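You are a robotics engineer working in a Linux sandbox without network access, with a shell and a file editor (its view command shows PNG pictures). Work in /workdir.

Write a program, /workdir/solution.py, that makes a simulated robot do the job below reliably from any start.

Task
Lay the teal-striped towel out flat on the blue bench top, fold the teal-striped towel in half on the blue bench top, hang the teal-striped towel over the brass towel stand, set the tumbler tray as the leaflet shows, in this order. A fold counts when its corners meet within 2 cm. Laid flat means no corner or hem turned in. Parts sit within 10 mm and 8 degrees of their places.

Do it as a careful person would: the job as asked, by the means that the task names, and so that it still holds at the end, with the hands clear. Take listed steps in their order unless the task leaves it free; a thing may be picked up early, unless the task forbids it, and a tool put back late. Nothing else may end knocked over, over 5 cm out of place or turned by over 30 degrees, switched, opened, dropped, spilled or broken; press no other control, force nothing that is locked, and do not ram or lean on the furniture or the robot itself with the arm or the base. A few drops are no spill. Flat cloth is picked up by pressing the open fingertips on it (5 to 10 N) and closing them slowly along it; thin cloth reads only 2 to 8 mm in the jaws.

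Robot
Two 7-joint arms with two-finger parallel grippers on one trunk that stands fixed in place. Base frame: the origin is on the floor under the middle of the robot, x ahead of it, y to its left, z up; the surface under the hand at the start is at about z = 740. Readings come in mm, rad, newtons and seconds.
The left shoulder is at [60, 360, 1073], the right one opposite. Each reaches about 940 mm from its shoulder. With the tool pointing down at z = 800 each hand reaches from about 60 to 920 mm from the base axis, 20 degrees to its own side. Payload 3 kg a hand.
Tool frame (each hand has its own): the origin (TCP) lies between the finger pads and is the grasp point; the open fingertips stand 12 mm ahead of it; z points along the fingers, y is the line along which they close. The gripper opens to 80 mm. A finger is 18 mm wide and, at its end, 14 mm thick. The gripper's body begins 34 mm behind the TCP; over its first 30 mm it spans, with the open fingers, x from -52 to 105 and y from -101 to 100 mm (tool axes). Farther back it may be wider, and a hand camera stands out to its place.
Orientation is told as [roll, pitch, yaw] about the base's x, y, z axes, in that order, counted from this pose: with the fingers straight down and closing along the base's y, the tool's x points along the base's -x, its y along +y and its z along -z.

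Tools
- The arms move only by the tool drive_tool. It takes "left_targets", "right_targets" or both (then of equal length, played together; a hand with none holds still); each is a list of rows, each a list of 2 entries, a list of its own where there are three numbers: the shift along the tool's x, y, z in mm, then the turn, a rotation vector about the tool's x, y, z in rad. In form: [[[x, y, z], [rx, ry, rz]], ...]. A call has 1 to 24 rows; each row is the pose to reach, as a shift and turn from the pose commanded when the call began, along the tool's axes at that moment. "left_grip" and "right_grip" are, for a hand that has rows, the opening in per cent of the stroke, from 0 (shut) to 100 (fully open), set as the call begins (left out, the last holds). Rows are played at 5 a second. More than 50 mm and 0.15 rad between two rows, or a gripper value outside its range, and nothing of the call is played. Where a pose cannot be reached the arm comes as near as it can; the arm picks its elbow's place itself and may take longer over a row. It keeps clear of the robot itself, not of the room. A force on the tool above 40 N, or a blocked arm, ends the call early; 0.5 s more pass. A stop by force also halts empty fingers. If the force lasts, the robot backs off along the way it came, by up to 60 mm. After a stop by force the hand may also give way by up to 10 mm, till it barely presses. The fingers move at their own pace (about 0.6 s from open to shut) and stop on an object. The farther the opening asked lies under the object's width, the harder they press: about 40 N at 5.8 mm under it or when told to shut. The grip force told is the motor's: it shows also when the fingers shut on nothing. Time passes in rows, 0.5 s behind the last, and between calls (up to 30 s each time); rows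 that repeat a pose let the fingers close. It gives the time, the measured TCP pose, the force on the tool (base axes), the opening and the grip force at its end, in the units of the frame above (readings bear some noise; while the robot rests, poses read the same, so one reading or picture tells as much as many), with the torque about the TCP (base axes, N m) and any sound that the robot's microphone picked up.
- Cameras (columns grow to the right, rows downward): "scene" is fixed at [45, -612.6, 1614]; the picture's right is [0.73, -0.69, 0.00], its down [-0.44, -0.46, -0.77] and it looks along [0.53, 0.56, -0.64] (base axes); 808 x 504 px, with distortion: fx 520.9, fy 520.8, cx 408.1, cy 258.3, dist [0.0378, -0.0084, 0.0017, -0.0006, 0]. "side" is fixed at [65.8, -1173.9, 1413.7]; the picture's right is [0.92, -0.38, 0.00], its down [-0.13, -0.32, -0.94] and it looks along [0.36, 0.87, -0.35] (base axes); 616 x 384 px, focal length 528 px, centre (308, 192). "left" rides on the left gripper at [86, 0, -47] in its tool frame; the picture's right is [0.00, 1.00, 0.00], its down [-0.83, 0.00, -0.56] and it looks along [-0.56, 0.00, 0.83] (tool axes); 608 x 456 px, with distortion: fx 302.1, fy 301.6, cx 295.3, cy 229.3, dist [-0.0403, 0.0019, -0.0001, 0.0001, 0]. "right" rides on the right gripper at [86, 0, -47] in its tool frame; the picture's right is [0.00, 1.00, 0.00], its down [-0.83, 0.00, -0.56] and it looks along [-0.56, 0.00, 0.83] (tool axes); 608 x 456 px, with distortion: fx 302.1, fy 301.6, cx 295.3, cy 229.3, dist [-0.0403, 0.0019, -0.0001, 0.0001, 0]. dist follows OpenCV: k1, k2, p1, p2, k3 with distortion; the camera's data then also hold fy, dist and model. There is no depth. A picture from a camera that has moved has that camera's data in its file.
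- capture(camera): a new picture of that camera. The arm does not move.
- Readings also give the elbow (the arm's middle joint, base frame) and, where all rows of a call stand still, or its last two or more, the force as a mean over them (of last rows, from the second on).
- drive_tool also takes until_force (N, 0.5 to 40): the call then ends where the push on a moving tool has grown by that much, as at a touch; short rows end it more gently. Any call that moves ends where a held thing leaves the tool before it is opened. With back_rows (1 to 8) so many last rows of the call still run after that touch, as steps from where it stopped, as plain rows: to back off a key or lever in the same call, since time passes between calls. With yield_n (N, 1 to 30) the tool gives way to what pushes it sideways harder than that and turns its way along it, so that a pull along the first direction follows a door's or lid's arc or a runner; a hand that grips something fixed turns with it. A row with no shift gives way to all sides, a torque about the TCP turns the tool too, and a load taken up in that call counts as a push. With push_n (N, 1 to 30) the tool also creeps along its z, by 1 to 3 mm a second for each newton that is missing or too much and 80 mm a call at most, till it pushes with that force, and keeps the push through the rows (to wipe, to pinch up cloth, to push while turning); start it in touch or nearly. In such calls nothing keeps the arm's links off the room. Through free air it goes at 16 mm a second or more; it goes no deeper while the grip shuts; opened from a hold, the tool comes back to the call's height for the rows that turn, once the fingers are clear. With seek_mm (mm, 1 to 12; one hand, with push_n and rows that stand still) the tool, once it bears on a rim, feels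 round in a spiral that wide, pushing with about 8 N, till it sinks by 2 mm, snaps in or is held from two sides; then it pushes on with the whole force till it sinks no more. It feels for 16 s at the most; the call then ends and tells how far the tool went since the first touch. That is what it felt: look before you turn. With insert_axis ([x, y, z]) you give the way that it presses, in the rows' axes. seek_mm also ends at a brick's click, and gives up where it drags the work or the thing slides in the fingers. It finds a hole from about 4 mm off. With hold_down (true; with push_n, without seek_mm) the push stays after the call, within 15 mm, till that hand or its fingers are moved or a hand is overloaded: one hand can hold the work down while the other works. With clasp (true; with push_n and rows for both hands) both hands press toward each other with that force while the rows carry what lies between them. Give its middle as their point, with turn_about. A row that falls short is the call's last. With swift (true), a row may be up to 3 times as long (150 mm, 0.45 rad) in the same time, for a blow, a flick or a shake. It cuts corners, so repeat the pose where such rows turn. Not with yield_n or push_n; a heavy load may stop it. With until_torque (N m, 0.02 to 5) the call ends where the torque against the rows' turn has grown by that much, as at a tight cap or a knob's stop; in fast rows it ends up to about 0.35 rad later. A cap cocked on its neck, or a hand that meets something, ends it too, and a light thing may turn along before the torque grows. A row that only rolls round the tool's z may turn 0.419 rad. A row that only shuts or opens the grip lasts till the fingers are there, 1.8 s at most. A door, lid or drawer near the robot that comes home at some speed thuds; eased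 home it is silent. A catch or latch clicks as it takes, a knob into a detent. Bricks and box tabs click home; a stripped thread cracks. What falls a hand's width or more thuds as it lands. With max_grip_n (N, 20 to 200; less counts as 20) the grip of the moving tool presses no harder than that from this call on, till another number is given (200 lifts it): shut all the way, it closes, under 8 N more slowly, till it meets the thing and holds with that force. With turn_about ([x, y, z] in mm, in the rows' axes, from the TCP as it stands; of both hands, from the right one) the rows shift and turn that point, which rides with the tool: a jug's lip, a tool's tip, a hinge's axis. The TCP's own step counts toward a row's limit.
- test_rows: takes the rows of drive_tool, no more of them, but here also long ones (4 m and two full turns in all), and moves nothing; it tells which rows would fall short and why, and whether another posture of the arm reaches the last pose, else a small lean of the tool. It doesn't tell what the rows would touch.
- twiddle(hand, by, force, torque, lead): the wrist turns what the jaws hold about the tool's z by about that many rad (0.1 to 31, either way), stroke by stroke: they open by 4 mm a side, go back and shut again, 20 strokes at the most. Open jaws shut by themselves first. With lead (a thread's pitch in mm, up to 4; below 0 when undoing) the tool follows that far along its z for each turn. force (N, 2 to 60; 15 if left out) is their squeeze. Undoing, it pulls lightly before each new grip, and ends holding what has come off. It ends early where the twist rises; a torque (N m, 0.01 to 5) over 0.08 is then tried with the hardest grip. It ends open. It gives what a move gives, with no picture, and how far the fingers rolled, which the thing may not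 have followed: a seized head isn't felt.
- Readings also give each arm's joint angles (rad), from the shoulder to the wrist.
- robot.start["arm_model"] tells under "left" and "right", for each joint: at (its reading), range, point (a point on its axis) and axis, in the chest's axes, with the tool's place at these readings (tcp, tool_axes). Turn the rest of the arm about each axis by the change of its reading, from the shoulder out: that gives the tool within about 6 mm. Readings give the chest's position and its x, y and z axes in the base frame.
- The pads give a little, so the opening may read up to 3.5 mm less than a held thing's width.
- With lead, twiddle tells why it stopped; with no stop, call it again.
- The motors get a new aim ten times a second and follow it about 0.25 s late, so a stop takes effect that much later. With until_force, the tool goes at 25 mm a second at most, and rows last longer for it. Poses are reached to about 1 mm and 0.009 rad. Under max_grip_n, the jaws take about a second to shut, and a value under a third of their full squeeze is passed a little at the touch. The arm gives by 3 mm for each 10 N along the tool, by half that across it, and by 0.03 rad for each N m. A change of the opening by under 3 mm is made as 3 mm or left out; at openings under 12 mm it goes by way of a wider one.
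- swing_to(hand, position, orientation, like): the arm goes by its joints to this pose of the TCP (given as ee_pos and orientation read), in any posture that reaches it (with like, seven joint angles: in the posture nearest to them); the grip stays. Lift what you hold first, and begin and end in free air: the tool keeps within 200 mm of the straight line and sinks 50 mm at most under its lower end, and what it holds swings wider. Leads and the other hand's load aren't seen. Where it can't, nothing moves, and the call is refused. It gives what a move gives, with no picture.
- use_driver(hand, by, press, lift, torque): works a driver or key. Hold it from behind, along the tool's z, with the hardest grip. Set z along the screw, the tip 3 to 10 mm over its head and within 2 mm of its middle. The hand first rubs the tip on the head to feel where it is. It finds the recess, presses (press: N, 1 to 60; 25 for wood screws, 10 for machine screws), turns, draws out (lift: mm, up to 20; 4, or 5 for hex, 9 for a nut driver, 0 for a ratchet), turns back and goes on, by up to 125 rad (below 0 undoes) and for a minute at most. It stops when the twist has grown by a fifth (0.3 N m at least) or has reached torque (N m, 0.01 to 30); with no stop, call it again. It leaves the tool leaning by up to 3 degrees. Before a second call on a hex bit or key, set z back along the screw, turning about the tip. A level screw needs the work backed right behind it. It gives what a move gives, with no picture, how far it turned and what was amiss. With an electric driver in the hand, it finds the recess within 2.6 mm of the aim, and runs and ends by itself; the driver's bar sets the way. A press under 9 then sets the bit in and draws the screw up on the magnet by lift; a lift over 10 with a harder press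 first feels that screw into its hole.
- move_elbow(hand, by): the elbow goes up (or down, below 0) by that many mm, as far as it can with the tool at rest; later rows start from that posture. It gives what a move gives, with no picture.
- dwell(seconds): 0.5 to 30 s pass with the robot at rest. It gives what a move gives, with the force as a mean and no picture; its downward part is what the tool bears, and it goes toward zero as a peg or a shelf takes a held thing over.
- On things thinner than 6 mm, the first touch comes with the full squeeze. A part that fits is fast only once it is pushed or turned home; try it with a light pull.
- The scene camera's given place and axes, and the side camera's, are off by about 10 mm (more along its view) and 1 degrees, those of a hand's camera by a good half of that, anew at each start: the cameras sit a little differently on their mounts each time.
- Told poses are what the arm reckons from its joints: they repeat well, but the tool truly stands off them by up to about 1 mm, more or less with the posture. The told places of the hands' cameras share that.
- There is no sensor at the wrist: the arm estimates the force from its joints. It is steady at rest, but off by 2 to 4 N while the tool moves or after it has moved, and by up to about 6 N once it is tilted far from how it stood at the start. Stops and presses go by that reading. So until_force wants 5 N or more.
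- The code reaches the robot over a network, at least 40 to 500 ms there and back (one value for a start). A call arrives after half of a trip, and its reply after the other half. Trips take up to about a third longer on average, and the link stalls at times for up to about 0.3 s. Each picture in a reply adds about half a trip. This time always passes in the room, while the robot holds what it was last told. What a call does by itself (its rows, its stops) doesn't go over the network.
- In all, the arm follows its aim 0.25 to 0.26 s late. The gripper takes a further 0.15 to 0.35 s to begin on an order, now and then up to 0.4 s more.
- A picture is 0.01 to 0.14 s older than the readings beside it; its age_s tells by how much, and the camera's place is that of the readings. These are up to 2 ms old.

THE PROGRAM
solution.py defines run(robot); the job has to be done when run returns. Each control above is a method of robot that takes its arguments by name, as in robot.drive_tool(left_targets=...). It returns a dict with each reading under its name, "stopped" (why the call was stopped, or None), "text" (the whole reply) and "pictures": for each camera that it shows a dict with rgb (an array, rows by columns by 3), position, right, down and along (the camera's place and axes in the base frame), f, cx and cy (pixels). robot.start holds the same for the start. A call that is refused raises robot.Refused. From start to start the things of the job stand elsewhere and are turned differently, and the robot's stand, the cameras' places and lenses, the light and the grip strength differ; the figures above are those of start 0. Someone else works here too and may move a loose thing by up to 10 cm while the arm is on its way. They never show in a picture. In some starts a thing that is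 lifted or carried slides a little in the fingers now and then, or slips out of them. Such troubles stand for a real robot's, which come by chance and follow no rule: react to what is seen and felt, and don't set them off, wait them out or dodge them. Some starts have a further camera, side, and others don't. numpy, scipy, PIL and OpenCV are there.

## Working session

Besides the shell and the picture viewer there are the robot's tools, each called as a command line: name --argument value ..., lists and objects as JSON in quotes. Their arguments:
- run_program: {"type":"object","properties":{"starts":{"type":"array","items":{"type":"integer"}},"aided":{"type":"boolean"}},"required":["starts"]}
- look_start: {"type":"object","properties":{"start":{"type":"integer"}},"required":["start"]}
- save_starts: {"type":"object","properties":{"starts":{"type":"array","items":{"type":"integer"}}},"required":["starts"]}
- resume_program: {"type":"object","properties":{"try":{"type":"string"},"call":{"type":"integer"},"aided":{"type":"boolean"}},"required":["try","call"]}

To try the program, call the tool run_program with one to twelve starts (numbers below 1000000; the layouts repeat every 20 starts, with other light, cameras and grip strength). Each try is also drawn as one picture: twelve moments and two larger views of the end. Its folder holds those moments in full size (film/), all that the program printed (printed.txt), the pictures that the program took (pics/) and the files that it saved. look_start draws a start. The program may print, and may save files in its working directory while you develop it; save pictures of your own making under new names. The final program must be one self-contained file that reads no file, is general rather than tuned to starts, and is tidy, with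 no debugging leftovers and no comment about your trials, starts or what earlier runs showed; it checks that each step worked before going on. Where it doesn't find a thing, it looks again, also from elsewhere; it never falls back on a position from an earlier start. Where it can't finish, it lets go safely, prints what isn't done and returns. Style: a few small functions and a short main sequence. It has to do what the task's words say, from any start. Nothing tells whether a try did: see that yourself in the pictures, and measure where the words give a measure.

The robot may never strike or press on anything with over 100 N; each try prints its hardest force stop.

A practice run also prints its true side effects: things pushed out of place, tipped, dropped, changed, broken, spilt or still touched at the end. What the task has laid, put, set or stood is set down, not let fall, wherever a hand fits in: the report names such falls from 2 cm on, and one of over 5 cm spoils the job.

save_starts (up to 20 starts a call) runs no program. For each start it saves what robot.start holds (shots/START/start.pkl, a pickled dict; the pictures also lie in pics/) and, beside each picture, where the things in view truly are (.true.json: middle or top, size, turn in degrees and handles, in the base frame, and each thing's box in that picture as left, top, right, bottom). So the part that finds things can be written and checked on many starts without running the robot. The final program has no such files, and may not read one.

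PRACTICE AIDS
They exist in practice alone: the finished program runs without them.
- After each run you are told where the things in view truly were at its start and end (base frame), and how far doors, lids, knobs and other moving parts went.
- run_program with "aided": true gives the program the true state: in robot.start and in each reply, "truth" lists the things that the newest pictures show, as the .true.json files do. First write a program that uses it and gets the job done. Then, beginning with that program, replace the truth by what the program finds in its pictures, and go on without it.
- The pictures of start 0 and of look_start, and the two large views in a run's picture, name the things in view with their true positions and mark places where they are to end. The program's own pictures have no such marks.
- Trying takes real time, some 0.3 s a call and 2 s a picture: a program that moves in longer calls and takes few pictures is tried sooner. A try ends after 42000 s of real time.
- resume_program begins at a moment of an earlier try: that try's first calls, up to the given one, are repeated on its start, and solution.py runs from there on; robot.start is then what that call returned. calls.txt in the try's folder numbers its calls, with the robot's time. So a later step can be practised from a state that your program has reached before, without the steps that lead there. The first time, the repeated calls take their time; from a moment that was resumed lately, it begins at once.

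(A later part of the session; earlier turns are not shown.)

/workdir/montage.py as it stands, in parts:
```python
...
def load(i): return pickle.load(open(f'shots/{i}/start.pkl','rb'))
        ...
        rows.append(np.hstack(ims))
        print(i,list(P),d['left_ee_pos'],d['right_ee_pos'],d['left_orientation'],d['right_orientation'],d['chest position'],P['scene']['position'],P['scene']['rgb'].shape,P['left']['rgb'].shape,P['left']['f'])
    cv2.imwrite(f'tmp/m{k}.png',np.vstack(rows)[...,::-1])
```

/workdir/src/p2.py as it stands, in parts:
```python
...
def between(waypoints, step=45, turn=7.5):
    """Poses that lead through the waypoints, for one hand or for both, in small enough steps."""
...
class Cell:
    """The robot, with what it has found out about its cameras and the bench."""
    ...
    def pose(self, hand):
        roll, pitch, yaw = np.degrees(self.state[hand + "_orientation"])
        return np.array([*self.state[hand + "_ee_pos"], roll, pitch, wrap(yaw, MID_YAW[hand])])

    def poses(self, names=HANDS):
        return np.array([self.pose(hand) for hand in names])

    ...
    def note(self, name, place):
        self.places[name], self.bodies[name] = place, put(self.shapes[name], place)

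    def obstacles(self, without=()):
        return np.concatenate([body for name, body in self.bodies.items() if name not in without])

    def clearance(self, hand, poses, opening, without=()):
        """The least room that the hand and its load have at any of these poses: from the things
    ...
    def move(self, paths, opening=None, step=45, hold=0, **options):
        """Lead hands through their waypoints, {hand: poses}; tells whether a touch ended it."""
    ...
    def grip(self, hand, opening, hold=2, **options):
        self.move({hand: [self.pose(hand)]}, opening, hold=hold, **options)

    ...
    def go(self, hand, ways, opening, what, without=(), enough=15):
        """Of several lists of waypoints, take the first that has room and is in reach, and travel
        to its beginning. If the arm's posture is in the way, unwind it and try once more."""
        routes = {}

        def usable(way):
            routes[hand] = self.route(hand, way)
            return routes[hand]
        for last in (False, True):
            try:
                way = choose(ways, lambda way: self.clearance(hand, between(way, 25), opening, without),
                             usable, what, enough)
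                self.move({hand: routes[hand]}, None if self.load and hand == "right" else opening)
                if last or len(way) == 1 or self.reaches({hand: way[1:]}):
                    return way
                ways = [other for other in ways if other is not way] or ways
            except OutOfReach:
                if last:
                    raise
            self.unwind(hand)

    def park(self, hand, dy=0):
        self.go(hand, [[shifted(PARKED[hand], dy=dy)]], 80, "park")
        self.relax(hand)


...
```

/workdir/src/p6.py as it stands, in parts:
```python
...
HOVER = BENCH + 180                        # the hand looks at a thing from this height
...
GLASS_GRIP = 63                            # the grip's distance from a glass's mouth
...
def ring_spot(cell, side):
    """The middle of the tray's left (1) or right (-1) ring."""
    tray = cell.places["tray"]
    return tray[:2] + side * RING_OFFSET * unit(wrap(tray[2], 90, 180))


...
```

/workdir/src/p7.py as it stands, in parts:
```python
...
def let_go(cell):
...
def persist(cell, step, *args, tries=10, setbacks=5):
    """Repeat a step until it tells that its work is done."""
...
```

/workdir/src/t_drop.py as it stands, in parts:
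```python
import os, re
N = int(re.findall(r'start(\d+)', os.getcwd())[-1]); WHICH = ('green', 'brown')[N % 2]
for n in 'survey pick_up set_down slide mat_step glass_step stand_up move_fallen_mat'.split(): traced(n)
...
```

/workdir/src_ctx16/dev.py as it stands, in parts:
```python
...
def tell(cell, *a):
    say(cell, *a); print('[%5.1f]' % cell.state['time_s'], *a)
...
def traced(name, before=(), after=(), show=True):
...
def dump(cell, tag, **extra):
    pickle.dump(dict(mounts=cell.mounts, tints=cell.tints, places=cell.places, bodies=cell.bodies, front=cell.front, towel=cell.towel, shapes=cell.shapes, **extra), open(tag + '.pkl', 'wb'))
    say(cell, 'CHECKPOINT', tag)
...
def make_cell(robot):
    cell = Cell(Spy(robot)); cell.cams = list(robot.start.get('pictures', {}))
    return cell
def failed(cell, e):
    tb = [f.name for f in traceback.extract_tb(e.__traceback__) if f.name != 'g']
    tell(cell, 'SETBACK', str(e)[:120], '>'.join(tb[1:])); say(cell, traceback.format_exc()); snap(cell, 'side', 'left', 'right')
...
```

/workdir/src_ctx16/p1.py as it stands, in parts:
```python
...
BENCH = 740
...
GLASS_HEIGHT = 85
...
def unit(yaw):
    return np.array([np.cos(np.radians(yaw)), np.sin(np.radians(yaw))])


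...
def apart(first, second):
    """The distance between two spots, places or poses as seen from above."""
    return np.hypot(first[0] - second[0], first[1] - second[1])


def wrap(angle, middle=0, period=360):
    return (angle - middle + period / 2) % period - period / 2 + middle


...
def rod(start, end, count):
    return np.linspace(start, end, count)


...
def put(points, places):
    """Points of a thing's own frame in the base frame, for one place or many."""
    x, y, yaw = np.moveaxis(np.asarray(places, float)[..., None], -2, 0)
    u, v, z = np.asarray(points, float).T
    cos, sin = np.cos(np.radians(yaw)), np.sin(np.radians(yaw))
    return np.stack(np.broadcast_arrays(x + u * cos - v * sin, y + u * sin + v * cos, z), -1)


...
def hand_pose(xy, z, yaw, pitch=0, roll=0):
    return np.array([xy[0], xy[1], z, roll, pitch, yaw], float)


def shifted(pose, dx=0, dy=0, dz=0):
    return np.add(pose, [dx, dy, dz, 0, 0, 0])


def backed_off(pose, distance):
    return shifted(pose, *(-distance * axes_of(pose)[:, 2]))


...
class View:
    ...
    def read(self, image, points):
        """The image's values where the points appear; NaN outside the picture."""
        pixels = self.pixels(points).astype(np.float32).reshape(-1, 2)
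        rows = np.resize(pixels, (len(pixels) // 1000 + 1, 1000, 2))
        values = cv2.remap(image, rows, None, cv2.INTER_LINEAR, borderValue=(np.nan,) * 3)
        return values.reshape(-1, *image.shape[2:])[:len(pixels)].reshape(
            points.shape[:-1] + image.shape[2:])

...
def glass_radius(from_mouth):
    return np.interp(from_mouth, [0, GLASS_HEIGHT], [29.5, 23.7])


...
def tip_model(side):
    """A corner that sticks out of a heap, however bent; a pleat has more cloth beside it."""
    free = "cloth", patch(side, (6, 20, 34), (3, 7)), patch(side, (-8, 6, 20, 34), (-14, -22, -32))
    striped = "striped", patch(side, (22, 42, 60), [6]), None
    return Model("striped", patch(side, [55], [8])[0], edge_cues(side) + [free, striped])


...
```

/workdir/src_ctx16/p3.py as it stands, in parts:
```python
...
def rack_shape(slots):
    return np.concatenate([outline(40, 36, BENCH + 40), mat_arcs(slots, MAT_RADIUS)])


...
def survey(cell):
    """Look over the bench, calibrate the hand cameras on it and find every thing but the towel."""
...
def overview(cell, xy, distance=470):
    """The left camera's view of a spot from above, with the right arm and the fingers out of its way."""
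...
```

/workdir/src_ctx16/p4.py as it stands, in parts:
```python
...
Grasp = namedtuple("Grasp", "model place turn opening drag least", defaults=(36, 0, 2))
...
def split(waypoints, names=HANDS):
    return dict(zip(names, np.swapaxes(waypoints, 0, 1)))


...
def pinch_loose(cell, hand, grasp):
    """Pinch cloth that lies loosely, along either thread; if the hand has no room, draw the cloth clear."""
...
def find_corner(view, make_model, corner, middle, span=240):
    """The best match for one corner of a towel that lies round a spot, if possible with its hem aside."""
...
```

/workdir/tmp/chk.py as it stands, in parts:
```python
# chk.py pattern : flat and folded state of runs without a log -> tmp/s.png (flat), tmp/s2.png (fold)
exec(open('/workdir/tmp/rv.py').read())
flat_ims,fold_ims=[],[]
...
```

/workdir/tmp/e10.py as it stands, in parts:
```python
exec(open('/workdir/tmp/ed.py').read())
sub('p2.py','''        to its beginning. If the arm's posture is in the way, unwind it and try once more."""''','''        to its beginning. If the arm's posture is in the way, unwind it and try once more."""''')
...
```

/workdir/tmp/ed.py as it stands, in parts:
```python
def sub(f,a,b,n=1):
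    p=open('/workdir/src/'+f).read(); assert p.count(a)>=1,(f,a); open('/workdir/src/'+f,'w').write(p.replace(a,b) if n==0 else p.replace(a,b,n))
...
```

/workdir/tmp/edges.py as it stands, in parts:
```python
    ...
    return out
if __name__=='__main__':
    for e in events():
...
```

```bash
cd /workdir && cat > tmp/mc.py <<'EOF'
exec(open('/workdir/tmp/rv.py').read())
from multiprocessing import Pool
L={}
for f in sorted(glob.glob('/workdir/runs/1[0-4]*/survey.pkl')): L[int(re.findall(r'start(\d+)',f)[0])%20]=pickle.load(open(f,'rb'))
class R: start={'left_ee_pos':[420,450,1120],'left_orientation':[0,0,-.5],'right_ee_pos':[420,-450,1120],'right_orientation':[0,0,.5],'right_width':80}
def mk(k,colour):
    c=Cell(R); d=L[k]; c.places=dict(d['places']); c.bodies=dict(d['bodies']); c.front=d['front']; c.shapes.update(leaflet=d['shapes']['leaflet'])
    c.bodies['rack']=put(rack_shape(()),c.places['rack'])
    if colour=='brown': c.note('green',np.array([*ring_spot(c,1),0]))
    return c
def sample(c,colour,rng):
    p=c.places[colour][:2].copy(); yaw=rng.uniform(0,360); goal=p+rng.normal(0,50,2)
    def free(q):
        ax=put(rod([-20,0,767],[20,0,767],5),[*q,yaw]); return cdist(ax,c.obstacles([colour])).min()>30
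    if not free(p): return sample(c,colour,rng)
    for q in rod(p,goal,30):
        if not free(q): break
        p=q
    return np.array([*p,yaw])
def grips(place,pitches):
    for fm,turn,pitch in [(GLASS_GRIP,180,52),(GLASS_GRIP,0,-24),*itertools.product((42,63,22,75,12),(180,0),pitches)]:
        spot=put([[GLASS_HEIGHT/2-fm,0,BENCH+glass_radius(fm)]],place)[0]
        yield hand_pose(spot,spot[2],wrap(place[2]+turn,65),pitch)
def one(a):
    k,colour,seed=a; c=mk(k,colour); place=sample(c,colour,np.random.default_rng(seed))
    rooms=[(c.clearance('right',between([shifted(p,dz=HOVER-p[2]),p],25),80,[colour]),p[5]) for p in grips(place,(0,15,-15,30,45))]
    return k,colour,place,max(r for r,y in rooms),max(r for r,y in rooms if abs(y-65)<150)
if __name__=='__main__':
    res=Pool(8).map(one,[(k,col,k*100+i) for k in L for col in('green','brown') for i in range(15)])
    pickle.dump(res,open('/workdir/tmp/mc.pkl','wb'))
    for col in('green','brown'):
        r=np.array([x[3:] for x in res if x[1]==col]); print(col,len(r),'no room',(r<3).mean(0),'tight',(r<10).mean(0),(r<-5).mean(0))
        print((r<3).sum(0),(r<10).sum(0))
    for x in res:
        if x[4]<3: print(*x)
EOF
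python3 tmp/mc.py | head -70
```

```text
green 300 no room [0.1 0.1] tight [0.2 0.3] [0.  0.1]
[30 39] [75 86]
brown 300 no room [0. 0.] tight [0.1 0.1] [0. 0.]
[11 14] [27 32]
0 green [ 579.1 -294.4  184.3] 2.5994180046642335 2.5994180046642335
0 green [ 533.8 -270.8  339.5] -1.7018487394958566 -1.7018487394958566
0 brown [ 692.6 -272.6  339.5] -8.10975438642566 -8.10975438642566
1 green [ 748.9 -278.4  300.6] -7.160711479984911 -7.160711479984911
1 green [ 683.8 -286.   339.7] -4.276732890953781 -4.276732890953781
1 green [ 766.1 -291.1   57.6] -10.627021829683969 -10.627021829683969
1 green [ 715.7 -290.3  112.6] -2.2508263458830697 -2.2508263458830697
1 green [ 764.1 -329.5  301.9] -15.54598265755785 -15.54598265755785
1 green [ 763.6 -264.9  229.8] -1.3188235294118158 -8.341310022770521
1 green [ 756.1 -278.   353.7] 1.1065079565910665 1.1065079565910665
1 green [ 720.4 -303.1  233.5] -4.116992546885287 -5.4246534638578865
1 green [ 740.5 -281.8  308.2] -9.381250358638379 -9.381250358638379
1 green [ 755.4 -302.6  195.7] -3.31134106066618 -3.31134106066618
1 green [ 743.  -274.9  335. ] -4.07734713343871 -4.07734713343871
1 green [ 719.7 -299.6   55.3] -1.7018487394958601 -7.61065180376972
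1 green [ 761.  -315.6   41.9] -0.5977815460094078 -0.5977815460094078
1 green [ 757.2 -304.6   25.4] -0.2211217763720441 -0.2211217763720441
1 green [ 750.6 -347.3  262. ] 10.753009542811757 -15.741856511111997
1 brown [ 765.  -283.8   57.6] 4.573072757916683 -5.853996614287098
1 brown [ 658.9 -248.3  308.2] -1.7018487394958584 -1.7018487394958584
3 green [ 644.  -406.8  273.5] 14.829299573322885 -6.943697626247091
3 green [ 715.9 -310.    84.1] 22.70464192724855 0.3186844948524765
8 brown [ 639.1 -451.   154.5] -5.320046816536392 -5.320046816536392
9 brown [ 664.7 -300.7  338.9] -7.551335806279258 -7.551335806279258
11 green [ 504.7 -287.8  235. ] 16.607841245233132 0.3112981827652632
11 green [ 542.9 -194.4  211.6] 0.6647752373708791 0.6647752373708791
12 green [ 562.2 -242.    16.6] -1.7018487394958584 -1.7018487394958584
12 green [ 642.1 -232.2   64. ] -4.353717823652431 -8.544431445368048
12 green [ 650.5 -284.8  112.3] -12.17062427856829 -12.17062427856829
18 green [ 534.6 -304.4  350.2] -1.492210683446487 -1.492210683446487
18 green [ 597.6 -309.3  195.6] -2.1461127774478825 -2.1461127774478825
19 green [ 505.4 -388.3  175.8] 1.3382660230050387 1.3382660230050387
19 green [ 512.4 -446.2  242.8] 6.7382119849596815 -8.649551191369646
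19 green [ 496.2 -413.2  172.9] 2.1892481768206746 2.1892481768206746
19 green [ 519.9 -390.9  230.9] -4.79882352941172 -4.79882352941172
19 brown [ 607.4 -483.6   77.1] -1.2460190567143208 -16.576744954045743
19 brown [ 589.2 -502.6  257. ] 11.495600956573433 -4.3878661149217635
19 brown [ 614.5 -483.2  242.8] 1.4270015284218402 -10.618837889448912
19 brown [ 613.2 -462.1  230.9] 7.147514123826458 -4.617038249413838
19 brown [ 618.7 -535.2  288.6] 0.9203077435243543 0.9203077435243543
7 brown [ 662.7 -319.2  241.6] 0.42373112424068005 -1.3188235294118158
13 green [ 601.2 -292.4  330.6] 2.578887392705284 2.578887392705284
13 green [ 639.9 -389.   237.7] 5.612293363353135 -6.785386760307938
13 green [ 688.2 -304.8   80.8] 17.745366830329193 0.34692106312462556
13 green [ 743.4 -327.9   31.5] -4.983157078892763 -4.983157078892763
15 green [ 586.2 -397.1   69.9] 10.337722338832384 -13.02888604935956
15 brown [ 677.5 -393.7   20.8] -3.424174081331927 -3.424174081331927
15 brown [ 660.  -398.7  302.2] 2.775842283452519 2.775842283452519
15 brown [ 643.  -386.   188.6] -1.7018487394958584 -1.7018487394958584
10 green [ 514.3 -517.4  220.5] 5.896735960519901 -8.26566564573438
10 green [ 517.9 -450.1    0.3] -1.7018487394958584 -1.7018487394958584
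10 green [ 572.6 -431.7   20.3] -1.3188235294118158 -1.3188235294118158
10 green [ 548.  -473.8   34.2] -1.3188235294118158 -1.3188235294118158
```

```bash
cd /workdir && cat > tmp/e11.py <<'EOF'
exec(open('/workdir/tmp/ed.py').read())
sub('p2.py','''        routes = {}

        def usable''','''        routes, laden = {}, self.load and hand == "right"

        def usable''')
sub('p2.py','''                self.move({hand: routes[hand]}, None if self.load and hand == "right" else opening)
''','''                self.move({hand: routes[hand]}, None if laden else opening, 25 if laden else 45)
''')
EOF
python3 tmp/e11.py; cat > src/t_drop2.py <<'EOF'
import os, re
N = int(re.findall(r'start(\d+)', os.getcwd())[-1]); rng = np.random.default_rng(N)
for n in 'pick_up set_down slide stand_up'.split(): traced(n)
_find = find; FINDS = open('finds.txt', 'w')
def find(cell, name, models, span, taken=()):
    t0 = cell.state['time_s']; r = _find(cell, name, models, span, taken)
    if name in ('green', 'brown'):
        T = [t for t in TRUTH[0] if 'glass' in str(t.get('name', t))]
        t = min(T, key=lambda t: apart(t['middle'], cell.places[name])) if T else None
        print(json.dumps(dict(t0=t0, t=cell.state['time_s'], name=name, model=int(r[0]), place=cell.places[name].tolist(), truth=t)), file=FINDS, flush=True)
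        if t and ((t['middle'][2] < 778) != (r[0] == 0) or apart(t['middle'], cell.places[name]) > 9): tell(cell, 'WRONG', name, r[0], cell.places[name], t['middle'])
    return r
TRUTH = [[]]
def picture(self, hand):
    r = self.robot.capture(camera=hand); TRUTH[0] = r.get('truth') or []
    return r['pictures'][hand]
Cell.picture = picture
class Dropped(BaseException): pass
_set_down = set_down; LEFT = {'green': 3, 'brown': 3}; HOME = {}
def set_down(cell, poses, opening):
    name = cell.load
    if opening == 72 and len(poses) > 1 and LEFT.get(name):
        LEFT[name] -= 1; p = cell.pose('right'); HOME.setdefault(name, p.copy()); q = HOME[name].copy()
        q[:2] += rng.uniform(0, 0.3) * (poses[0] - q)[:2]; q[2] = 860; d = unit(rng.uniform(0, 360)); q[3:5] = [38 * d[0], 15 + 38 * d[1]]
        try: cell.go('right', [[shifted(q, dz=dz)] for dz in (0, 15, 30)], 80, 'drop')
        except Setback: cell.go('right', [[HOME[name]]], 80, 'drop')
        cell.grip('right', 80); cell.move({'right': [shifted(cell.pose('right'), dz=80), hand_pose(poses[0], 950, 30, 15)]}); cell.grip('right', 0)
        raise Dropped
    return _set_down(cell, poses, opening)
def run(robot):
    cell = make_cell(robot)
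    try:
        survey(cell); dump(cell, 'survey'); S = cell.places['stand']
        pinch_loose(cell, 'left', Grasp(tip_model(1), find_corner(overview(cell, cell.towel), tip_model, NEAR_LEFT, cell.towel).place, 0))
        with suppress(Setback):
            cell.move({'left': [backed_off(cell.pose('left'), 90), hand_pose([S[0] - 80, S[1] - 250], 1250, -90, -20), hand_pose([S[0] - 40, S[1] + 120], 1200, -90), hand_pose([S[0] - 40, S[1] + 200], 1080, -90)]})
        cell.grip('left', 80); cell.pinching.clear(); cell.park('left')
        for side, filled in ((-1, []), (1, [-1])): persist(cell, mat_step, side, filled, tries=14, setbacks=7)
        cell.bodies['rack'] = put(rack_shape(()), cell.places['rack'])
        for colour, side in (('green', 1), ('brown', -1), ('green', 1)):
            while True:
                try: persist(cell, glass_step, colour, side); tell(cell, colour, 'set'); break
                except Dropped: tell(cell, 'dropped', colour); let_go(cell)
                except Setback: tell(cell, 'GAVE UP', colour); LEFT[colour] = 0; break
    except Exception as e:
        failed(cell, e); tell(cell, 'FAILED')
EOF
./make.sh src/dev.py src/t_drop2.py; head -c 900 $(ls shots/*/pics/*scene.true.json | head -1)
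```

```text
1957 solution.py
{"time_s": 0.0, "things": [{"name": "teal-striped towel", "centre": [614.0, 87.0, 760.0], "corners": [[731.0, 123.0, 745.0], [536.0, 245.0, 744.0], [484.0, 23.0, 743.0], [686.0, 7.0, 764.0]], "top_z": 800.0, "own_corners": [[484.0, 23.0, 743.0], [598.0, 62.0, 743.0], [721.0, 75.0, 762.0], [536.0, 245.0, 744.0]], "lies_open": 0.33, "box": [294, 217, 389, 287]}, {"name": "blue bench top", "top": [815.0, 20.0, 740.0], "size": [1420.0, 680.0], "yaw": -90.0}, {"name": "tumbler tray", "centre": [548.0, -314.0, 744.0], "size": [200.0, 106.0, 9.0], "yaw": 85.0, "tilt": 0, "foot_top_z": [740.0, 749.0], "box": [379, 321, 461, 400]}, {"name": "round mat", "centre": [838.0, -199.0, 784.0], "size": [76.0, 76.0, 6.0], "yaw": -18.0, "tilt": 90, "foot_top_z": [744.0, 824.0], "box": [465, 255, 492, 273]}, {"name": "tooth glass", "centre": [678.0, -288.0, 783.0], "size": [59.0, 58.0, 85.0], "yaw": -87.0, 
```

```bash
cd /workdir && sed -i "s/t\['middle'\]/t['centre']/g" src/t_drop2.py && ./make.sh src/dev.py src/t_drop2.py
```

```text
1957 solution.py
```

run_program --starts '[1570,1571,1572,1573,1575,1576,1577,1579,1580,1581,1583,1585]' --aided true

```text
start 1570: the program ran to its end; ended at 1054 s after 633 calls; force stops 0; side effects: none; picture: runs/147_start1570/film.png
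truly, at the start (base frame, mm): 
truly, at the end (base frame, mm): teal-striped towel middle [415.0, 265.0, 871.0], its own corners [[482.0, 270.0, 844.0], [463.0, 206.0, 749.0], [407.0, 261.0, 967.0], [330.0, 259.0, 743.0]], 14% lying open; blue bench top top [565.0, -130.0, 740.0], turned -90.0 degrees; tumbler tray middle [309.0, -570.0, 744.0], turned 106.0 degrees; round mat middle [322.0, -616.0, 749.0], turned 117.0 degrees; tooth glass middle [299.0, -524.0, 795.0], turned 175.0 degrees; round mat middle [297.0, -527.0, 749.0], turned 115.0 degrees; tooth glass middle [322.0, -614.0, 795.0], turned -82.0 degrees; coaster rack middle [533.0, -372.0, 757.0], turned -83.0 degrees
[143.8] SETBACK the fingers missed the green glass_step>pick_up
[194.5] dropped green
[238.7] dropped green
[302.4] WRONG green 1 [ 435. -318.   54.] [431.0, -309.0, 766.0]
[307.2] SETBACK the green glass has been moved glass_step
[393.0] dropped green
[405.0] WRONG green 0 [ 429. -426.  264.] [431.0, -417.0, 766.0]
[564.3] green set
[599.1] dropped brown
[733.4] dropped brown
[756.1] WRONG brown 1 [ 576. -559.   79.] [585.0, -556.0, 766.0]
[769.1] SETBACK the fingers missed the brown glass_step>pick_up
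[895.3] dropped brown
[1042.7] brown set
[1052.5] green set

start 1571: the program ran to its end; ended at 1026 s after 719 calls; force stops 0; side effects: none; picture: runs/147_start1571/film.png
truly, at the start (base frame, mm): 
truly, at the end (base frame, mm): teal-striped towel middle [431.0, 460.0, 869.0], its own corners [[342.0, 417.0, 798.0], [460.0, 468.0, 743.0], [541.0, 483.0, 864.0], [406.0, 493.0, 743.0]], 11% lying open; blue bench top top [565.0, 70.0, 740.0], turned -90.0 degrees; tumbler tray middle [305.0, -231.0, 744.0], turned 88.0 degrees; round mat middle [303.0, -278.0, 749.0], turned 118.0 degrees; tooth glass middle [307.0, -182.0, 795.0], turned -114.0 degrees; round mat middle [306.0, -184.0, 749.0], turned 116.0 degrees; tooth glass middle [304.0, -276.0, 795.0], turned -90.0 degrees; coaster rack middle [489.0, -127.0, 757.0], turned -64.0 degrees; tray leaflet middle [750.0, -138.0, 873.0], turned -81.0 degrees
[130.6] dropped green
[187.2] SETBACK the fingers missed the green glass_step>pick_up
[242.9] SETBACK an arm did not reach its pose glass_step>stand_up>open_and_rise>move
[270.1] SETBACK stopped in row 3 (right hand): the held thing left the tool; the commanded pose is now the measured one glass_step>pick_up>move
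[304.4] dropped green
[416.6] SETBACK the fingers missed the green glass_step>pick_up
[452.5] dropped green
[593.2] green set
[620.6] dropped brown
[660.3] SETBACK stopped in row 4 (right hand): the held thing left the tool; the commanded pose is now the measured one glass_step>stand_up>set_down>set_down>go>move
[725.0] SETBACK an arm did not reach its pose glass_step>stand_up>open_and_rise>move
[768.1] dropped brown
[791.3] SETBACK the brown was not found glass_step>find>find
[875.5] dropped brown
[963.4] SETBACK an arm did not reach its pose glass_step>stand_up>open_and_rise>move
[1014.1] brown set
[1025.7] green set

start 1572: the program ran to its end; ended at 1256 s after 902 calls; force stops 1, the hardest at 40 N; side effects: none; picture: runs/147_start1572/film.png
truly, at the start (base frame, mm): 
truly, at the end (base frame, mm): teal-striped towel middle [525.0, 455.0, 856.0], its own corners [[446.0, 426.0, 751.0], [548.0, 382.0, 743.0], [357.0, 479.0, 849.0], [533.0, 500.0, 743.0]], 13% lying open; blue bench top top [665.0, 70.0, 740.0], turned -90.0 degrees; tumbler tray middle [406.0, -258.0, 744.0], turned -95.0 degrees; round mat middle [401.0, -305.0, 749.0], turned 115.0 degrees; tooth glass middle [535.0, 2.0, 766.0], turned 101.0 degrees; round mat middle [411.0, -213.0, 749.0], turned 116.0 degrees; tooth glass middle [403.0, -303.0, 795.0], turned -176.0 degrees; coaster rack middle [556.0, -153.0, 757.0], turned -111.0 degrees; tray leaflet middle [763.0, -81.0, 873.0], turned -86.0 degrees
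[133.4] dropped green
[254.2] dropped green
[347.6] dropped green
[371.5] SETBACK the green was not found glass_step>find>find
[705.6] GAVE UP green
[737.9] dropped brown
[781.6] dropped brown
[834.0] SETBACK an arm did not reach its pose glass_step>stand_up>open_and_rise>move
[877.6] dropped brown
[929.1] brown set
[1256.1] GAVE UP green

start 1573: the program ran to its end; ended at 1283 s after 952 calls; force stops 0; side effects: none; picture: runs/147_start1573/film.png
truly, at the start (base frame, mm): 
truly, at the end (base frame, mm): teal-striped towel middle [567.0, 405.0, 855.0], its own corners [[478.0, 367.0, 757.0], [593.0, 317.0, 743.0], [419.0, 394.0, 833.0], [580.0, 464.0, 743.0]], 13% lying open; blue bench top top [715.0, 20.0, 740.0], turned -90.0 degrees; tumbler tray middle [467.0, -296.0, 744.0], turned -125.0 degrees; round mat middle [440.0, -338.0, 749.0], turned 116.0 degrees; tooth glass middle [497.0, -257.0, 795.0], turned -9.0 degrees; round mat middle [496.0, -259.0, 749.0], turned 115.0 degrees; tooth glass middle [443.0, -331.0, 795.0], turned -36.0 degrees; coaster rack middle [629.0, -201.0, 757.0], turned -89.0 degrees
[140.5] dropped green
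[158.9] SETBACK there is no room to take the green glass_step>stand_up>hover_over>go>choose
[176.6] SETBACK there is no room to take the green glass_step>stand_up>hover_over>go>choose
[228.7] SETBACK an arm did not reach its pose glass_step>stand_up>open_and_rise>move
[253.7] WRONG green 0 [573. -48.  32.] [563.0, -54.0, 766.0]
[415.2] dropped green
[562.3] dropped green
[598.5] SETBACK the fingers missed the green glass_step>stand_up>pick_up
[633.6] SETBACK there is no room to take the green glass_step>stand_up>hover_over>go>choose
[772.9] green set
[802.8] dropped brown
[881.4] SETBACK an arm did not reach its pose glass_step>stand_up>open_and_rise>move
[927.3] dropped brown
[990.4] LEANT glass_step>stand_up>set_down>set_down ['the right forearm leant on something, up to 46 N', 'hardest press of base, trunk or arm so far: 45 N']
[990.4] SETBACK stopped in row 8 (right hand): the arm was blocked (forearm on something outside); the commanded pose is now the measure glass_step>stand_up>set_down>set_down>move
[1129.7] dropped brown
[1205.6] SETBACK an arm did not reach its pose glass_step>stand_up>open_and_rise>move
[1266.4] brown set
[1282.5] green set

start 1575: the program ran to its end; ended at 540 s after 441 calls; force stops 0; side effects: none; picture: runs/147_start1575/film.png
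truly, at the start (base frame, mm): 
truly, at the end (base frame, mm): teal-striped towel middle [511.0, 356.0, 864.0], its own corners [[478.0, 331.0, 755.0], [523.0, 276.0, 745.0], [561.0, 357.0, 922.0], [523.0, 421.0, 744.0]], 12% lying open; blue bench top top [665.0, -30.0, 740.0], turned -90.0 degrees; tumbler tray middle [424.0, -278.0, 744.0], turned -78.0 degrees; round mat middle [434.0, -324.0, 749.0], turned 116.0 degrees; tooth glass middle [416.0, -233.0, 795.0], turned -62.0 degrees; round mat middle [413.0, -233.0, 749.0], turned 117.0 degrees; tooth glass middle [700.0, -371.0, 786.0], turned -89.0 degrees; coaster rack middle [625.0, -316.0, 757.0], turned -97.0 degrees; tray leaflet middle [816.0, -213.0, 873.0], turned -89.0 degrees
[125.5] dropped green
[147.4] SETBACK the green was not found glass_step>find>find
[237.5] SETBACK an arm did not reach its pose glass_step>stand_up>open_and_rise>move
[278.3] dropped green
[318.6] dropped green
[413.6] green set
[442.4] dropped brown
[463.6] SETBACK there is no room to take the brown glass_step>hover_over>go>choose
[478.0] SETBACK there is no room to take the brown glass_step>hover_over>go>choose
[489.3] SETBACK there is no room to take the brown glass_step>hover_over>go>choose
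[500.4] SETBACK there is no room to take the brown glass_step>hover_over>go>choose
[528.2] SETBACK there is no room to take the brown glass_step>hover_over>go>choose
[531.1] GAVE UP brown
[539.3] green set

start 1576: the program ran to its end; ended at 1505 s after 889 calls; force stops 0; side effects: none; picture: runs/147_start1576/film.png
truly, at the start (base frame, mm): 
truly, at the end (base frame, mm): teal-striped towel middle [476.0, 402.0, 878.0], its own corners [[457.0, 410.0, 754.0], [512.0, 338.0, 745.0], [444.0, 380.0, 931.0], [468.0, 447.0, 757.0]], 14% lying open; blue bench top top [615.0, 20.0, 740.0], turned -90.0 degrees; tumbler tray middle [382.0, -366.0, 744.0], turned -107.0 degrees; round mat middle [369.0, -413.0, 749.0], turned 117.0 degrees; tooth glass middle [484.0, -106.0, 766.0], turned -57.0 degrees; round mat middle [395.0, -324.0, 749.0], turned 117.0 degrees; tooth glass middle [368.0, -410.0, 795.0], turned 118.0 degrees; coaster rack middle [597.0, -192.0, 757.0], turned -108.0 degrees; tray leaflet middle [804.0, 15.0, 873.0], turned -101.0 degrees
[176.2] dropped green
[325.2] dropped green
[445.4] WRONG green 1 [ 478. -112.   62.] [488.0, -107.0, 766.0]
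[460.2] SETBACK the fingers missed the green glass_step>pick_up
[749.2] GAVE UP green
[784.8] dropped brown
[878.4] dropped brown
[948.2] SETBACK an arm did not reach its pose glass_step>stand_up>open_and_rise>move
[999.7] dropped brown
[1046.8] SETBACK an arm did not reach its pose glass_step>stand_up>open_and_rise>move
[1110.0] brown set
[1499.5] SETBACK dev time limit persist>glass_step>stand_up>pick_up>move
[1499.5] FAILED

start 1577: the program ran to its end; ended at 684 s after 562 calls; force stops 0; side effects: none; picture: runs/147_start1577/film.png
truly, at the start (base frame, mm): 
truly, at the end (base frame, mm): teal-striped towel middle [529.0, 454.0, 861.0], its own corners [[412.0, 427.0, 778.0], [644.0, 390.0, 746.0], [376.0, 444.0, 879.0], [545.0, 537.0, 743.0]], 15% lying open; blue bench top top [665.0, 70.0, 740.0], turned -90.0 degrees; tumbler tray middle [428.0, -151.0, 744.0], turned -110.0 degrees; round mat middle [410.0, -194.0, 749.0], turned -57.0 degrees; tooth glass middle [446.0, -106.0, 795.0], turned 78.0 degrees; round mat middle [442.0, -107.0, 749.0], turned -55.0 degrees; tooth glass middle [413.0, -192.0, 795.0], turned 146.0 degrees; coaster rack middle [575.0, -201.0, 757.0], turned -92.0 degrees; tray leaflet middle [815.0, 29.0, 873.0], turned -102.0 degrees
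[120.7] dropped green
[159.5] dropped green
[187.6] SETBACK the fingers missed the green glass_step>pick_up
[225.1] dropped green
[356.0] green set
[382.7] dropped brown
[406.0] SETBACK the brown was not found glass_step>find>find
[427.4] SETBACK the brown was not found glass_step>find>find
[448.0] SETBACK the brown was not found glass_step>find>find
[538.1] dropped brown
[626.2] dropped brown
[676.9] brown set
[683.6] green set

start 1579: the program ran to its end; ended at 1018 s after 756 calls; force stops 0; side effects: none; picture: runs/147_start1579/film.png
truly, at the start (base frame, mm): 
truly, at the end (base frame, mm): teal-striped towel middle [419.0, 303.0, 857.0], its own corners [[314.0, 275.0, 760.0], [434.0, 233.0, 743.0], [272.0, 292.0, 860.0], [428.0, 347.0, 743.0]], 12% lying open; blue bench top top [565.0, -80.0, 740.0], turned -90.0 degrees; tumbler tray middle [343.0, -443.0, 744.0], turned -85.0 degrees; round mat middle [346.0, -490.0, 749.0], turned 117.0 degrees; tooth glass middle [340.0, -396.0, 795.0], turned -67.0 degrees; round mat middle [339.0, -397.0, 749.0], turned 101.0 degrees; tooth glass middle [348.0, -489.0, 795.0], turned 173.0 degrees; coaster rack middle [483.0, -301.0, 757.0], turned -85.0 degrees; tray leaflet middle [756.0, -329.0, 873.0], turned -96.0 degrees
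[128.2] dropped green
[229.1] dropped green
[340.6] dropped green
[356.7] WRONG green 0 [ 606. -594.  244.] [611.0, -587.0, 766.0]
[458.9] green set
[485.8] dropped brown
[648.1] dropped brown
[737.3] dropped brown
[768.5] SETBACK stopped in row 3 (right hand): the held thing left the tool; the commanded pose is now the measured one glass_step>stand_up>pick_up>move
[787.0] WRONG brown 1 [ 465. -428.   48.] [457.0, -419.0, 766.0]
[798.4] SETBACK the fingers missed the brown glass_step>pick_up
[1005.3] brown set
[1017.3] green set

start 1580: the program ran to its end; ended at 1122 s after 900 calls; force stops 0; side effects: none; picture: runs/147_start1580/film.png
truly, at the start (base frame, mm): 
truly, at the end (base frame, mm): teal-striped towel middle [461.0, 402.0, 862.0], its own corners [[492.0, 404.0, 758.0], [471.0, 351.0, 742.0], [330.0, 430.0, 899.0], [441.0, 459.0, 753.0]], 13% lying open; blue bench top top [615.0, 20.0, 740.0], turned -90.0 degrees; tumbler tray middle [405.0, -219.0, 744.0], turned -82.0 degrees; round mat middle [408.0, -260.0, 751.0], turned -57.0 degrees; tooth glass middle [401.0, -171.0, 796.0], turned 3.0 degrees; round mat middle [400.0, -167.0, 751.0], turned 119.0 degrees; tooth glass middle [413.0, -262.0, 796.0], turned 141.0 degrees; coaster rack middle [560.0, -200.0, 757.0], turned -99.0 degrees; tray leaflet middle [757.0, 11.0, 873.0], turned -92.0 degrees
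[159.9] dropped green
[207.0] SETBACK an arm did not reach its pose glass_step>stand_up>pick_up>move
[259.8] SETBACK an arm did not reach its pose glass_step>stand_up>pick_up>move
[322.2] SETBACK stopped in row 5 (right hand): the held thing left the tool; the commanded pose is now the measured one glass_step>stand_up>pick_up>move
[452.3] dropped green
[516.5] SETBACK the green glass has been moved glass_step
[577.8] SETBACK stopped in row 3 (right hand): the held thing left the tool; the commanded pose is now the measured one glass_step>pick_up>move
[669.3] SETBACK an arm did not reach its pose glass_step>stand_up>open_and_rise>move
[697.4] SETBACK stopped in row 3 (right hand): the held thing left the tool; the commanded pose is now the measured one glass_step>pick_up>move
[736.4] dropped green
[838.9] green set
[870.0] dropped brown
[920.6] dropped brown
[1012.3] dropped brown
[1060.6] SETBACK an arm did not reach its pose glass_step>stand_up>open_and_rise>move
[1105.7] brown set
[1121.2] green set

start 1581: the program ran to its end; ended at 735 s after 596 calls; force stops 0; side effects: none; picture: runs/147_start1581/film.png
truly, at the start (base frame, mm): 
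truly, at the end (base frame, mm): teal-striped towel middle [568.0, 405.0, 860.0], its own corners [[462.0, 375.0, 839.0], [624.0, 391.0, 743.0], [407.0, 384.0, 805.0], [633.0, 452.0, 743.0]], 11% lying open; blue bench top top [715.0, 20.0, 740.0], turned -90.0 degrees; tumbler tray middle [479.0, -163.0, 744.0], turned 85.0 degrees; round mat middle [475.0, -212.0, 749.0], turned 115.0 degrees; tooth glass middle [781.0, -308.0, 766.0], turned -173.0 degrees; round mat middle [483.0, -119.0, 749.0], turned 115.0 degrees; tooth glass middle [579.0, 107.0, 766.0], turned -42.0 degrees
[132.8] dropped green
[163.7] SETBACK there is no room to take the green glass_step>stand_up>hover_over>go>choose
[173.6] WRONG green 1 [ 727. -317.  131.] [726.0, -316.0, 766.0]
[177.7] SETBACK the green glass has been moved glass_step
[195.1] SETBACK there is no room to take the green glass_step>stand_up>hover_over>go>choose
[212.6] SETBACK there is no room to take the green glass_step>stand_up>hover_over>go>choose
[230.2] SETBACK there is no room to take the green glass_step>stand_up>hover_over>go>choose
[233.8] GAVE UP green
[270.2] dropped brown
[327.9] WRONG brown 1 [577. 106.  -4.] [583.0, 111.0, 766.0]
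[337.2] SETBACK the fingers missed the brown glass_step>pick_up
[639.6] GAVE UP brown
[658.2] SETBACK there is no room to take the green glass_step>stand_up>hover_over>go>choose
[675.5] SETBACK there is no room to take the green glass_step>stand_up>hover_over>go>choose
[684.8] WRONG green 0 [ 781. -298.   93.] [781.0, -308.0, 766.0]
[691.5] SETBACK there is no room to take the green glass_step>stand_up>hover_over>go>choose
[715.1] SETBACK there is no room to take the green glass_step>stand_up>hover_over>go>choose
[731.0] SETBACK there is no room to take the green glass_step>stand_up>hover_over>go>choose
[734.6] GAVE UP green

start 1583: the program ran to its end; ended at 1171 s after 1029 calls; force stops 0; side effects: none; picture: runs/147_start1583/film.png
truly, at the start (base frame, mm): teal-striped towel middle [614.0, 87.0, 760.0], its own corners [[484.0, 23.0, 743.0], [598.0, 62.0, 743.0], [721.0, 75.0, 762.0], [536.0, 245.0, 744.0]], 33% lying open; blue bench top top [815.0, 20.0, 740.0], turned -90.0 degrees; tumbler tray middle [548.0, -314.0, 744.0], turned 85.0 degrees; round mat middle [838.0, -199.0, 784.0], turned -18.0 degrees; tooth glass middle [678.0, -288.0, 783.0], turned -87.0 degrees; round mat middle [824.0, -241.0, 784.0], turned -18.0 degrees; tooth glass middle [719.0, -385.0, 783.0], turned -122.0 degrees
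truly, at the end (base frame, mm): teal-striped towel middle [680.0, 403.0, 856.0], its own corners [[579.0, 389.0, 752.0], [695.0, 328.0, 745.0], [526.0, 399.0, 866.0], [681.0, 455.0, 743.0]], 13% lying open; blue bench top top [815.0, 20.0, 740.0], turned -90.0 degrees; tumbler tray middle [548.0, -314.0, 744.0], turned 85.0 degrees; round mat middle [545.0, -363.0, 749.0], turned 115.0 degrees; tooth glass middle [553.0, -266.0, 795.0], turned 68.0 degrees; round mat middle [552.0, -267.0, 749.0], turned 116.0 degrees; tooth glass middle [686.0, -54.0, 783.0], turned 116.0 degrees; coaster rack middle [832.0, -219.0, 757.0], turned -109.0 degrees
[135.9] dropped green
[251.8] dropped green
[308.3] SETBACK the fingers missed the green glass_step>pick_up
[475.5] SETBACK stopped in row 4 (right hand): the held thing left the tool; the commanded pose is now the measured one glass_step>stand_up>pick_up>move
[509.1] SETBACK stopped in row 6 (right hand): the held thing left the tool; the commanded pose is now the measured one glass_step>stand_up>pick_up>move
[591.4] dropped green
[687.0] SETBACK the fingers missed the green glass_step>pick_up
[744.9] green set
[777.1] dropped brown
[820.8] SETBACK stopped in row 4 (right hand): the held thing left the tool; the commanded pose is now the measured one glass_step>stand_up>set_down>set_down>go>move
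[1119.9] WRONG brown 0 [678. -57. 208.] [686.0, -53.0, 766.0]
[1160.3] GAVE UP brown
[1170.6] green set

start 1585: the program ran to its end; ended at 604 s after 437 calls; force stops 0; side effects: none; picture: runs/147_start1585/film.png
truly, at the start (base frame, mm): 
truly, at the end (base frame, mm): 
[134.8] dropped green
[274.3] dropped green
[295.7] SETBACK the green glass has been moved glass_step
[422.6] dropped green
[480.7] green set
[518.2] dropped brown
[537.0] SETBACK there is no room to take the brown glass_step>hover_over>go>choose
[551.5] SETBACK there is no room to take the brown glass_step>hover_over>go>choose
[564.7] SETBACK there is no room to take the brown glass_step>hover_over>go>choose
[577.1] SETBACK there is no room to take the brown glass_step>hover_over>go>choose
[588.9] SETBACK there is no room to take the brown glass_step>hover_over>go>choose
[592.4] GAVE UP brown
[603.1] green set
```

```bash
cd /workdir && cat > tmp/su.py <<'EOF'
import sys,json,re,numpy as np
for a in sys.argv[1:]:
    r,t0,t1=a.split(':'); t0,t1=float(t0),float(t1); ev=[]
    for l in open(f'/workdir/runs/{r}/finds.txt'):
        d=json.loads(l); T=d['truth'] or {}; ev.append((d['t'],'find %s m%d %s true %s yaw %s tilt %s'%(d['name'],d['model'],np.round(d['place']).astype(int),T.get('centre'),T.get('yaw'),T.get('tilt'))))
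    for l in open(f'/workdir/runs/{r}/log.txt'):
        m=re.match(r'\[ *([\d.]+)\] (pick_up|set_down|SETBACK|dropped|slide)(.*)',l)
        if m: ev.append((float(m[1]),m[2]+re.sub(r' +',' ',re.sub(r' L \[.*R | cpu.*',' ',m[3]))[:90]))
    print('==',r)
    for t,s in sorted(ev):
        if t0<t<t1: print('%.0f'%t,s)
EOF
python3 tmp/su.py 147_start1572:340:560 147_start1576:325:600 147_start1581:270:480 147_start1583:777:1100; python3 -c "
import pickle,numpy as np
for s in (1572,1576,1581,1583): d=pickle.load(open(f'runs/147_start{s}/survey.pkl','rb'));print(s,d['front'],{k:v.round().tolist() for k,v in d['places'].items()})"
```

```text
== 147_start1572
348 dropped green
372 SETBACK the green was not found glass_step>find>find
397 find green m0 [ 565 -211  236] true None yaw None tilt None
414 pick_up green [ 548. -236. 829. 0. -15. 56.] 57.5 
422 set_down [536. 1. 772. -0. -15. 30.] 57.3 
437 find green m0 [554  31 216] true None yaw None tilt None
455 pick_up green [554. 30. 827. 0. 0. 36.] 53.2 
460 set_down [536. 0. 766. -0. -0. 30.] 53.2 
471 find green m0 [535   2 210] true None yaw None tilt None
487 pick_up green [535. 1. 826. 0. 0. 30.] 53.3 
492 set_down [536. 1. 766. -0. -0. 30.] 53.3 
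503 find green m0 [536   2 208] true None yaw None tilt None
520 pick_up green [536. 1. 827. -0. -0. 28.] 53.2 
525 set_down [537. 1. 766. -0. -0. 30.] 53.2 
540 find green m0 [533  13 213] true None yaw None tilt None
558 pick_up green [532. 13. 826. -0. -0. 34.] 53.3 
== 147_start1576
325 dropped green
356 find green m0 [ 565 -262  300] true [564.0, -260.0, 766.0] yaw 49.0 tilt 86
379 pick_up green [ 580. -289. 828. -0. 0. 120.] 58.1 
390 set_down [ 486. -106. 769. -0. -0. 30.] 58.1 
407 find green m0 [514 -87 208] true [516.0, -90.0, 766.0] yaw -41.0 tilt 86
427 pick_up green [514. -88. 826. -0. -15. 28.] 53.6 
433 set_down [ 487. -107. 766. -0. -15. 30.] 53.6 
445 find green m1 [ 478 -112   62] true [488.0, -107.0, 766.0] yaw -41.0 tilt 86
460 SETBACK the fingers missed the green glass_step>pick_up
479 find green m0 [ 487 -104  209] true [488.0, -106.0, 766.0] yaw -41.0 tilt 86
501 pick_up green [ 487. -104. 827. 0. -0. 29.] 53.4 
508 set_down [ 486. -107. 766. 0. -0. 30.] 53.4 
520 find green m0 [ 492 -116  209] true [493.0, -118.0, 766.0] yaw -54.0 tilt 86
540 pick_up green [ 490. -116. 827. 0. 0. 29.] 53.4 
546 set_down [ 486. -106. 766. 0. 0. 30.] 53.4 
558 find green m0 [ 486 -103  208] true [487.0, -106.0, 766.0] yaw -55.0 tilt 86
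579 pick_up green [ 485. -104. 826. 0. 0. 28.] 52.8 
586 set_down [ 486. -107. 766. -0. 0. 30.] 52.8 
598 find green m0 [ 490 -115  210] true [491.0, -118.0, 766.0] yaw -57.0 tilt 86
== 147_start1581
270 dropped brown
286 find brown m0 [ 604 -259    4] true [601.0, -258.0, 766.0] yaw 98.0 tilt 86
307 pick_up brown [ 604. -260. 827. 0. 0. 184.] 54.0 
318 set_down [586. 97. 766. -0. 0. 30.] 54.0 
328 find brown m1 [577 106  -4] true [583.0, 111.0, 766.0] yaw -42.0 tilt 86
337 SETBACK the fingers missed the brown glass_step>pick_up
352 find brown m0 [584 114 206] true [583.0, 111.0, 766.0] yaw -43.0 tilt 86
372 pick_up brown [583. 114. 826. -0. 0. 26.] 53.4 
377 set_down [586. 97. 766. 0. -0. 30.] 53.4 
387 find brown m0 [585  99 209] true [585.0, 96.0, 766.0] yaw -39.0 tilt 86
407 pick_up brown [584. 98. 826. 0. 0. 29.] 53.4 
412 set_down [586. 98. 766. 0. -0. 30.] 53.4 
423 find brown m0 [585 101 210] true [585.0, 98.0, 766.0] yaw -39.0 tilt 86
442 pick_up brown [585. 100. 827. 0. 0. 30.] 53.1 
447 set_down [586. 98. 767. 0. -0. 30.] 53.1 
457 find brown m0 [585 100 210] true [585.0, 97.0, 766.0] yaw -39.0 tilt 86
476 pick_up brown [585. 98. 827. 0. 0. 30.] 53.4 
== 147_start1583
777 dropped brown
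804 find brown m0 [ 758 -351  213] true [755.0, -350.0, 766.0] yaw -40.0 tilt 86
819 pick_up brown [ 758. -351. 826. 0. 0. 33.] 53.2 
821 SETBACK stopped in row 4 (right hand): the held thing left the tool; the commanded pose is now th
832 find brown m0 [ 722 -373  214] true [720.0, -376.0, 766.0] yaw -40.0 tilt 86
849 pick_up brown [ 721. -373. 826. -0. 0. 34.] 53.0 
857 set_down [687. -53. 766. -0. 0. 30.] 53.0 
869 find brown m0 [692 -62 210] true [691.0, -64.0, 766.0] yaw -40.0 tilt 86
888 pick_up brown [692. -64. 826. 0. 0. 30.] 53.0 
893 set_down [686. -52. 767. -0. 0. 30.] 53.0 
907 find brown m0 [686 -51 210] true [684.0, -53.0, 766.0] yaw -40.0 tilt 86
925 pick_up brown [685. -51. 826. 0. 0. 30.] 53.0 
930 set_down [686. -53. 767. 0. 0. 30.] 53.0 
943 find brown m0 [685 -51 210] true [684.0, -54.0, 766.0] yaw -39.0 tilt 86
961 pick_up brown [685. -51. 826. 0. 0. 30.] 53.2 
966 set_down [687. -52. 767. -0. -0. 30.] 53.2 
978 find brown m0 [688 -51 208] true [685.0, -54.0, 766.0] yaw -40.0 tilt 86
996 pick_up brown [688. -51. 826. -0. 0. 28.] 52.9 
1001 set_down [686. -53. 767. 0. -0. 30.] 52.9 
1014 find brown m0 [685 -51 210] true [683.0, -54.0, 766.0] yaw -39.0 tilt 86
1033 pick_up brown [684. -51. 827. -0. -0. 30.] 52.9 
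1038 set_down [686. -52. 766. -0. 0. 30.] 52.9 
1052 find brown m0 [679 -40 210] true [677.0, -43.0, 766.0] yaw -39.0 tilt 86
1070 pick_up brown [678. -41. 827. 0. 0. 30.] 53.0 
1074 set_down [688. -52. 766. 0. -0. 30.] 53.0 
1088 find brown m0 [685 -51 210] true [684.0, -54.0, 766.0] yaw -40.0 tilt 86
1572 316 {'leaflet': [663.0, -76.0, 4.0], 'stand': [559.0, 458.0, 0.0], 'tray': [406.0, -257.0, 85.0], 'rack': [551.0, -161.0, -23.0], 'green': [588.0, -266.0, 0.0], 'brown': [684.0, -383.0, 0.0]}
1576 266 {'leaflet': [704.0, 26.0, -12.0], 'stand': [509.0, 409.0, -0.0], 'tray': [381.0, -366.0, 73.0], 'rack': [594.0, -194.0, -19.0], 'green': [632.0, -308.0, 0.0], 'brown': [585.0, -423.0, 0.0]}
1581 366 {'leaflet': [799.0, -144.0, -0.0], 'stand': [609.0, 410.0, -1.0], 'tray': [480.0, -162.0, 85.0], 'rack': [720.0, -203.0, 20.0], 'green': [742.0, -304.0, 0.0], 'brown': [658.0, -333.0, 0.0]}
1583 466 {'leaflet': [927.0, -36.0, -6.0], 'stand': [710.0, 408.0, -0.0], 'tray': [548.0, -313.0, 85.0], 'rack': [830.0, -220.0, -19.0], 'green': [677.0, -289.0, 0.0], 'brown': [718.0, -385.0, 0.0]}
```

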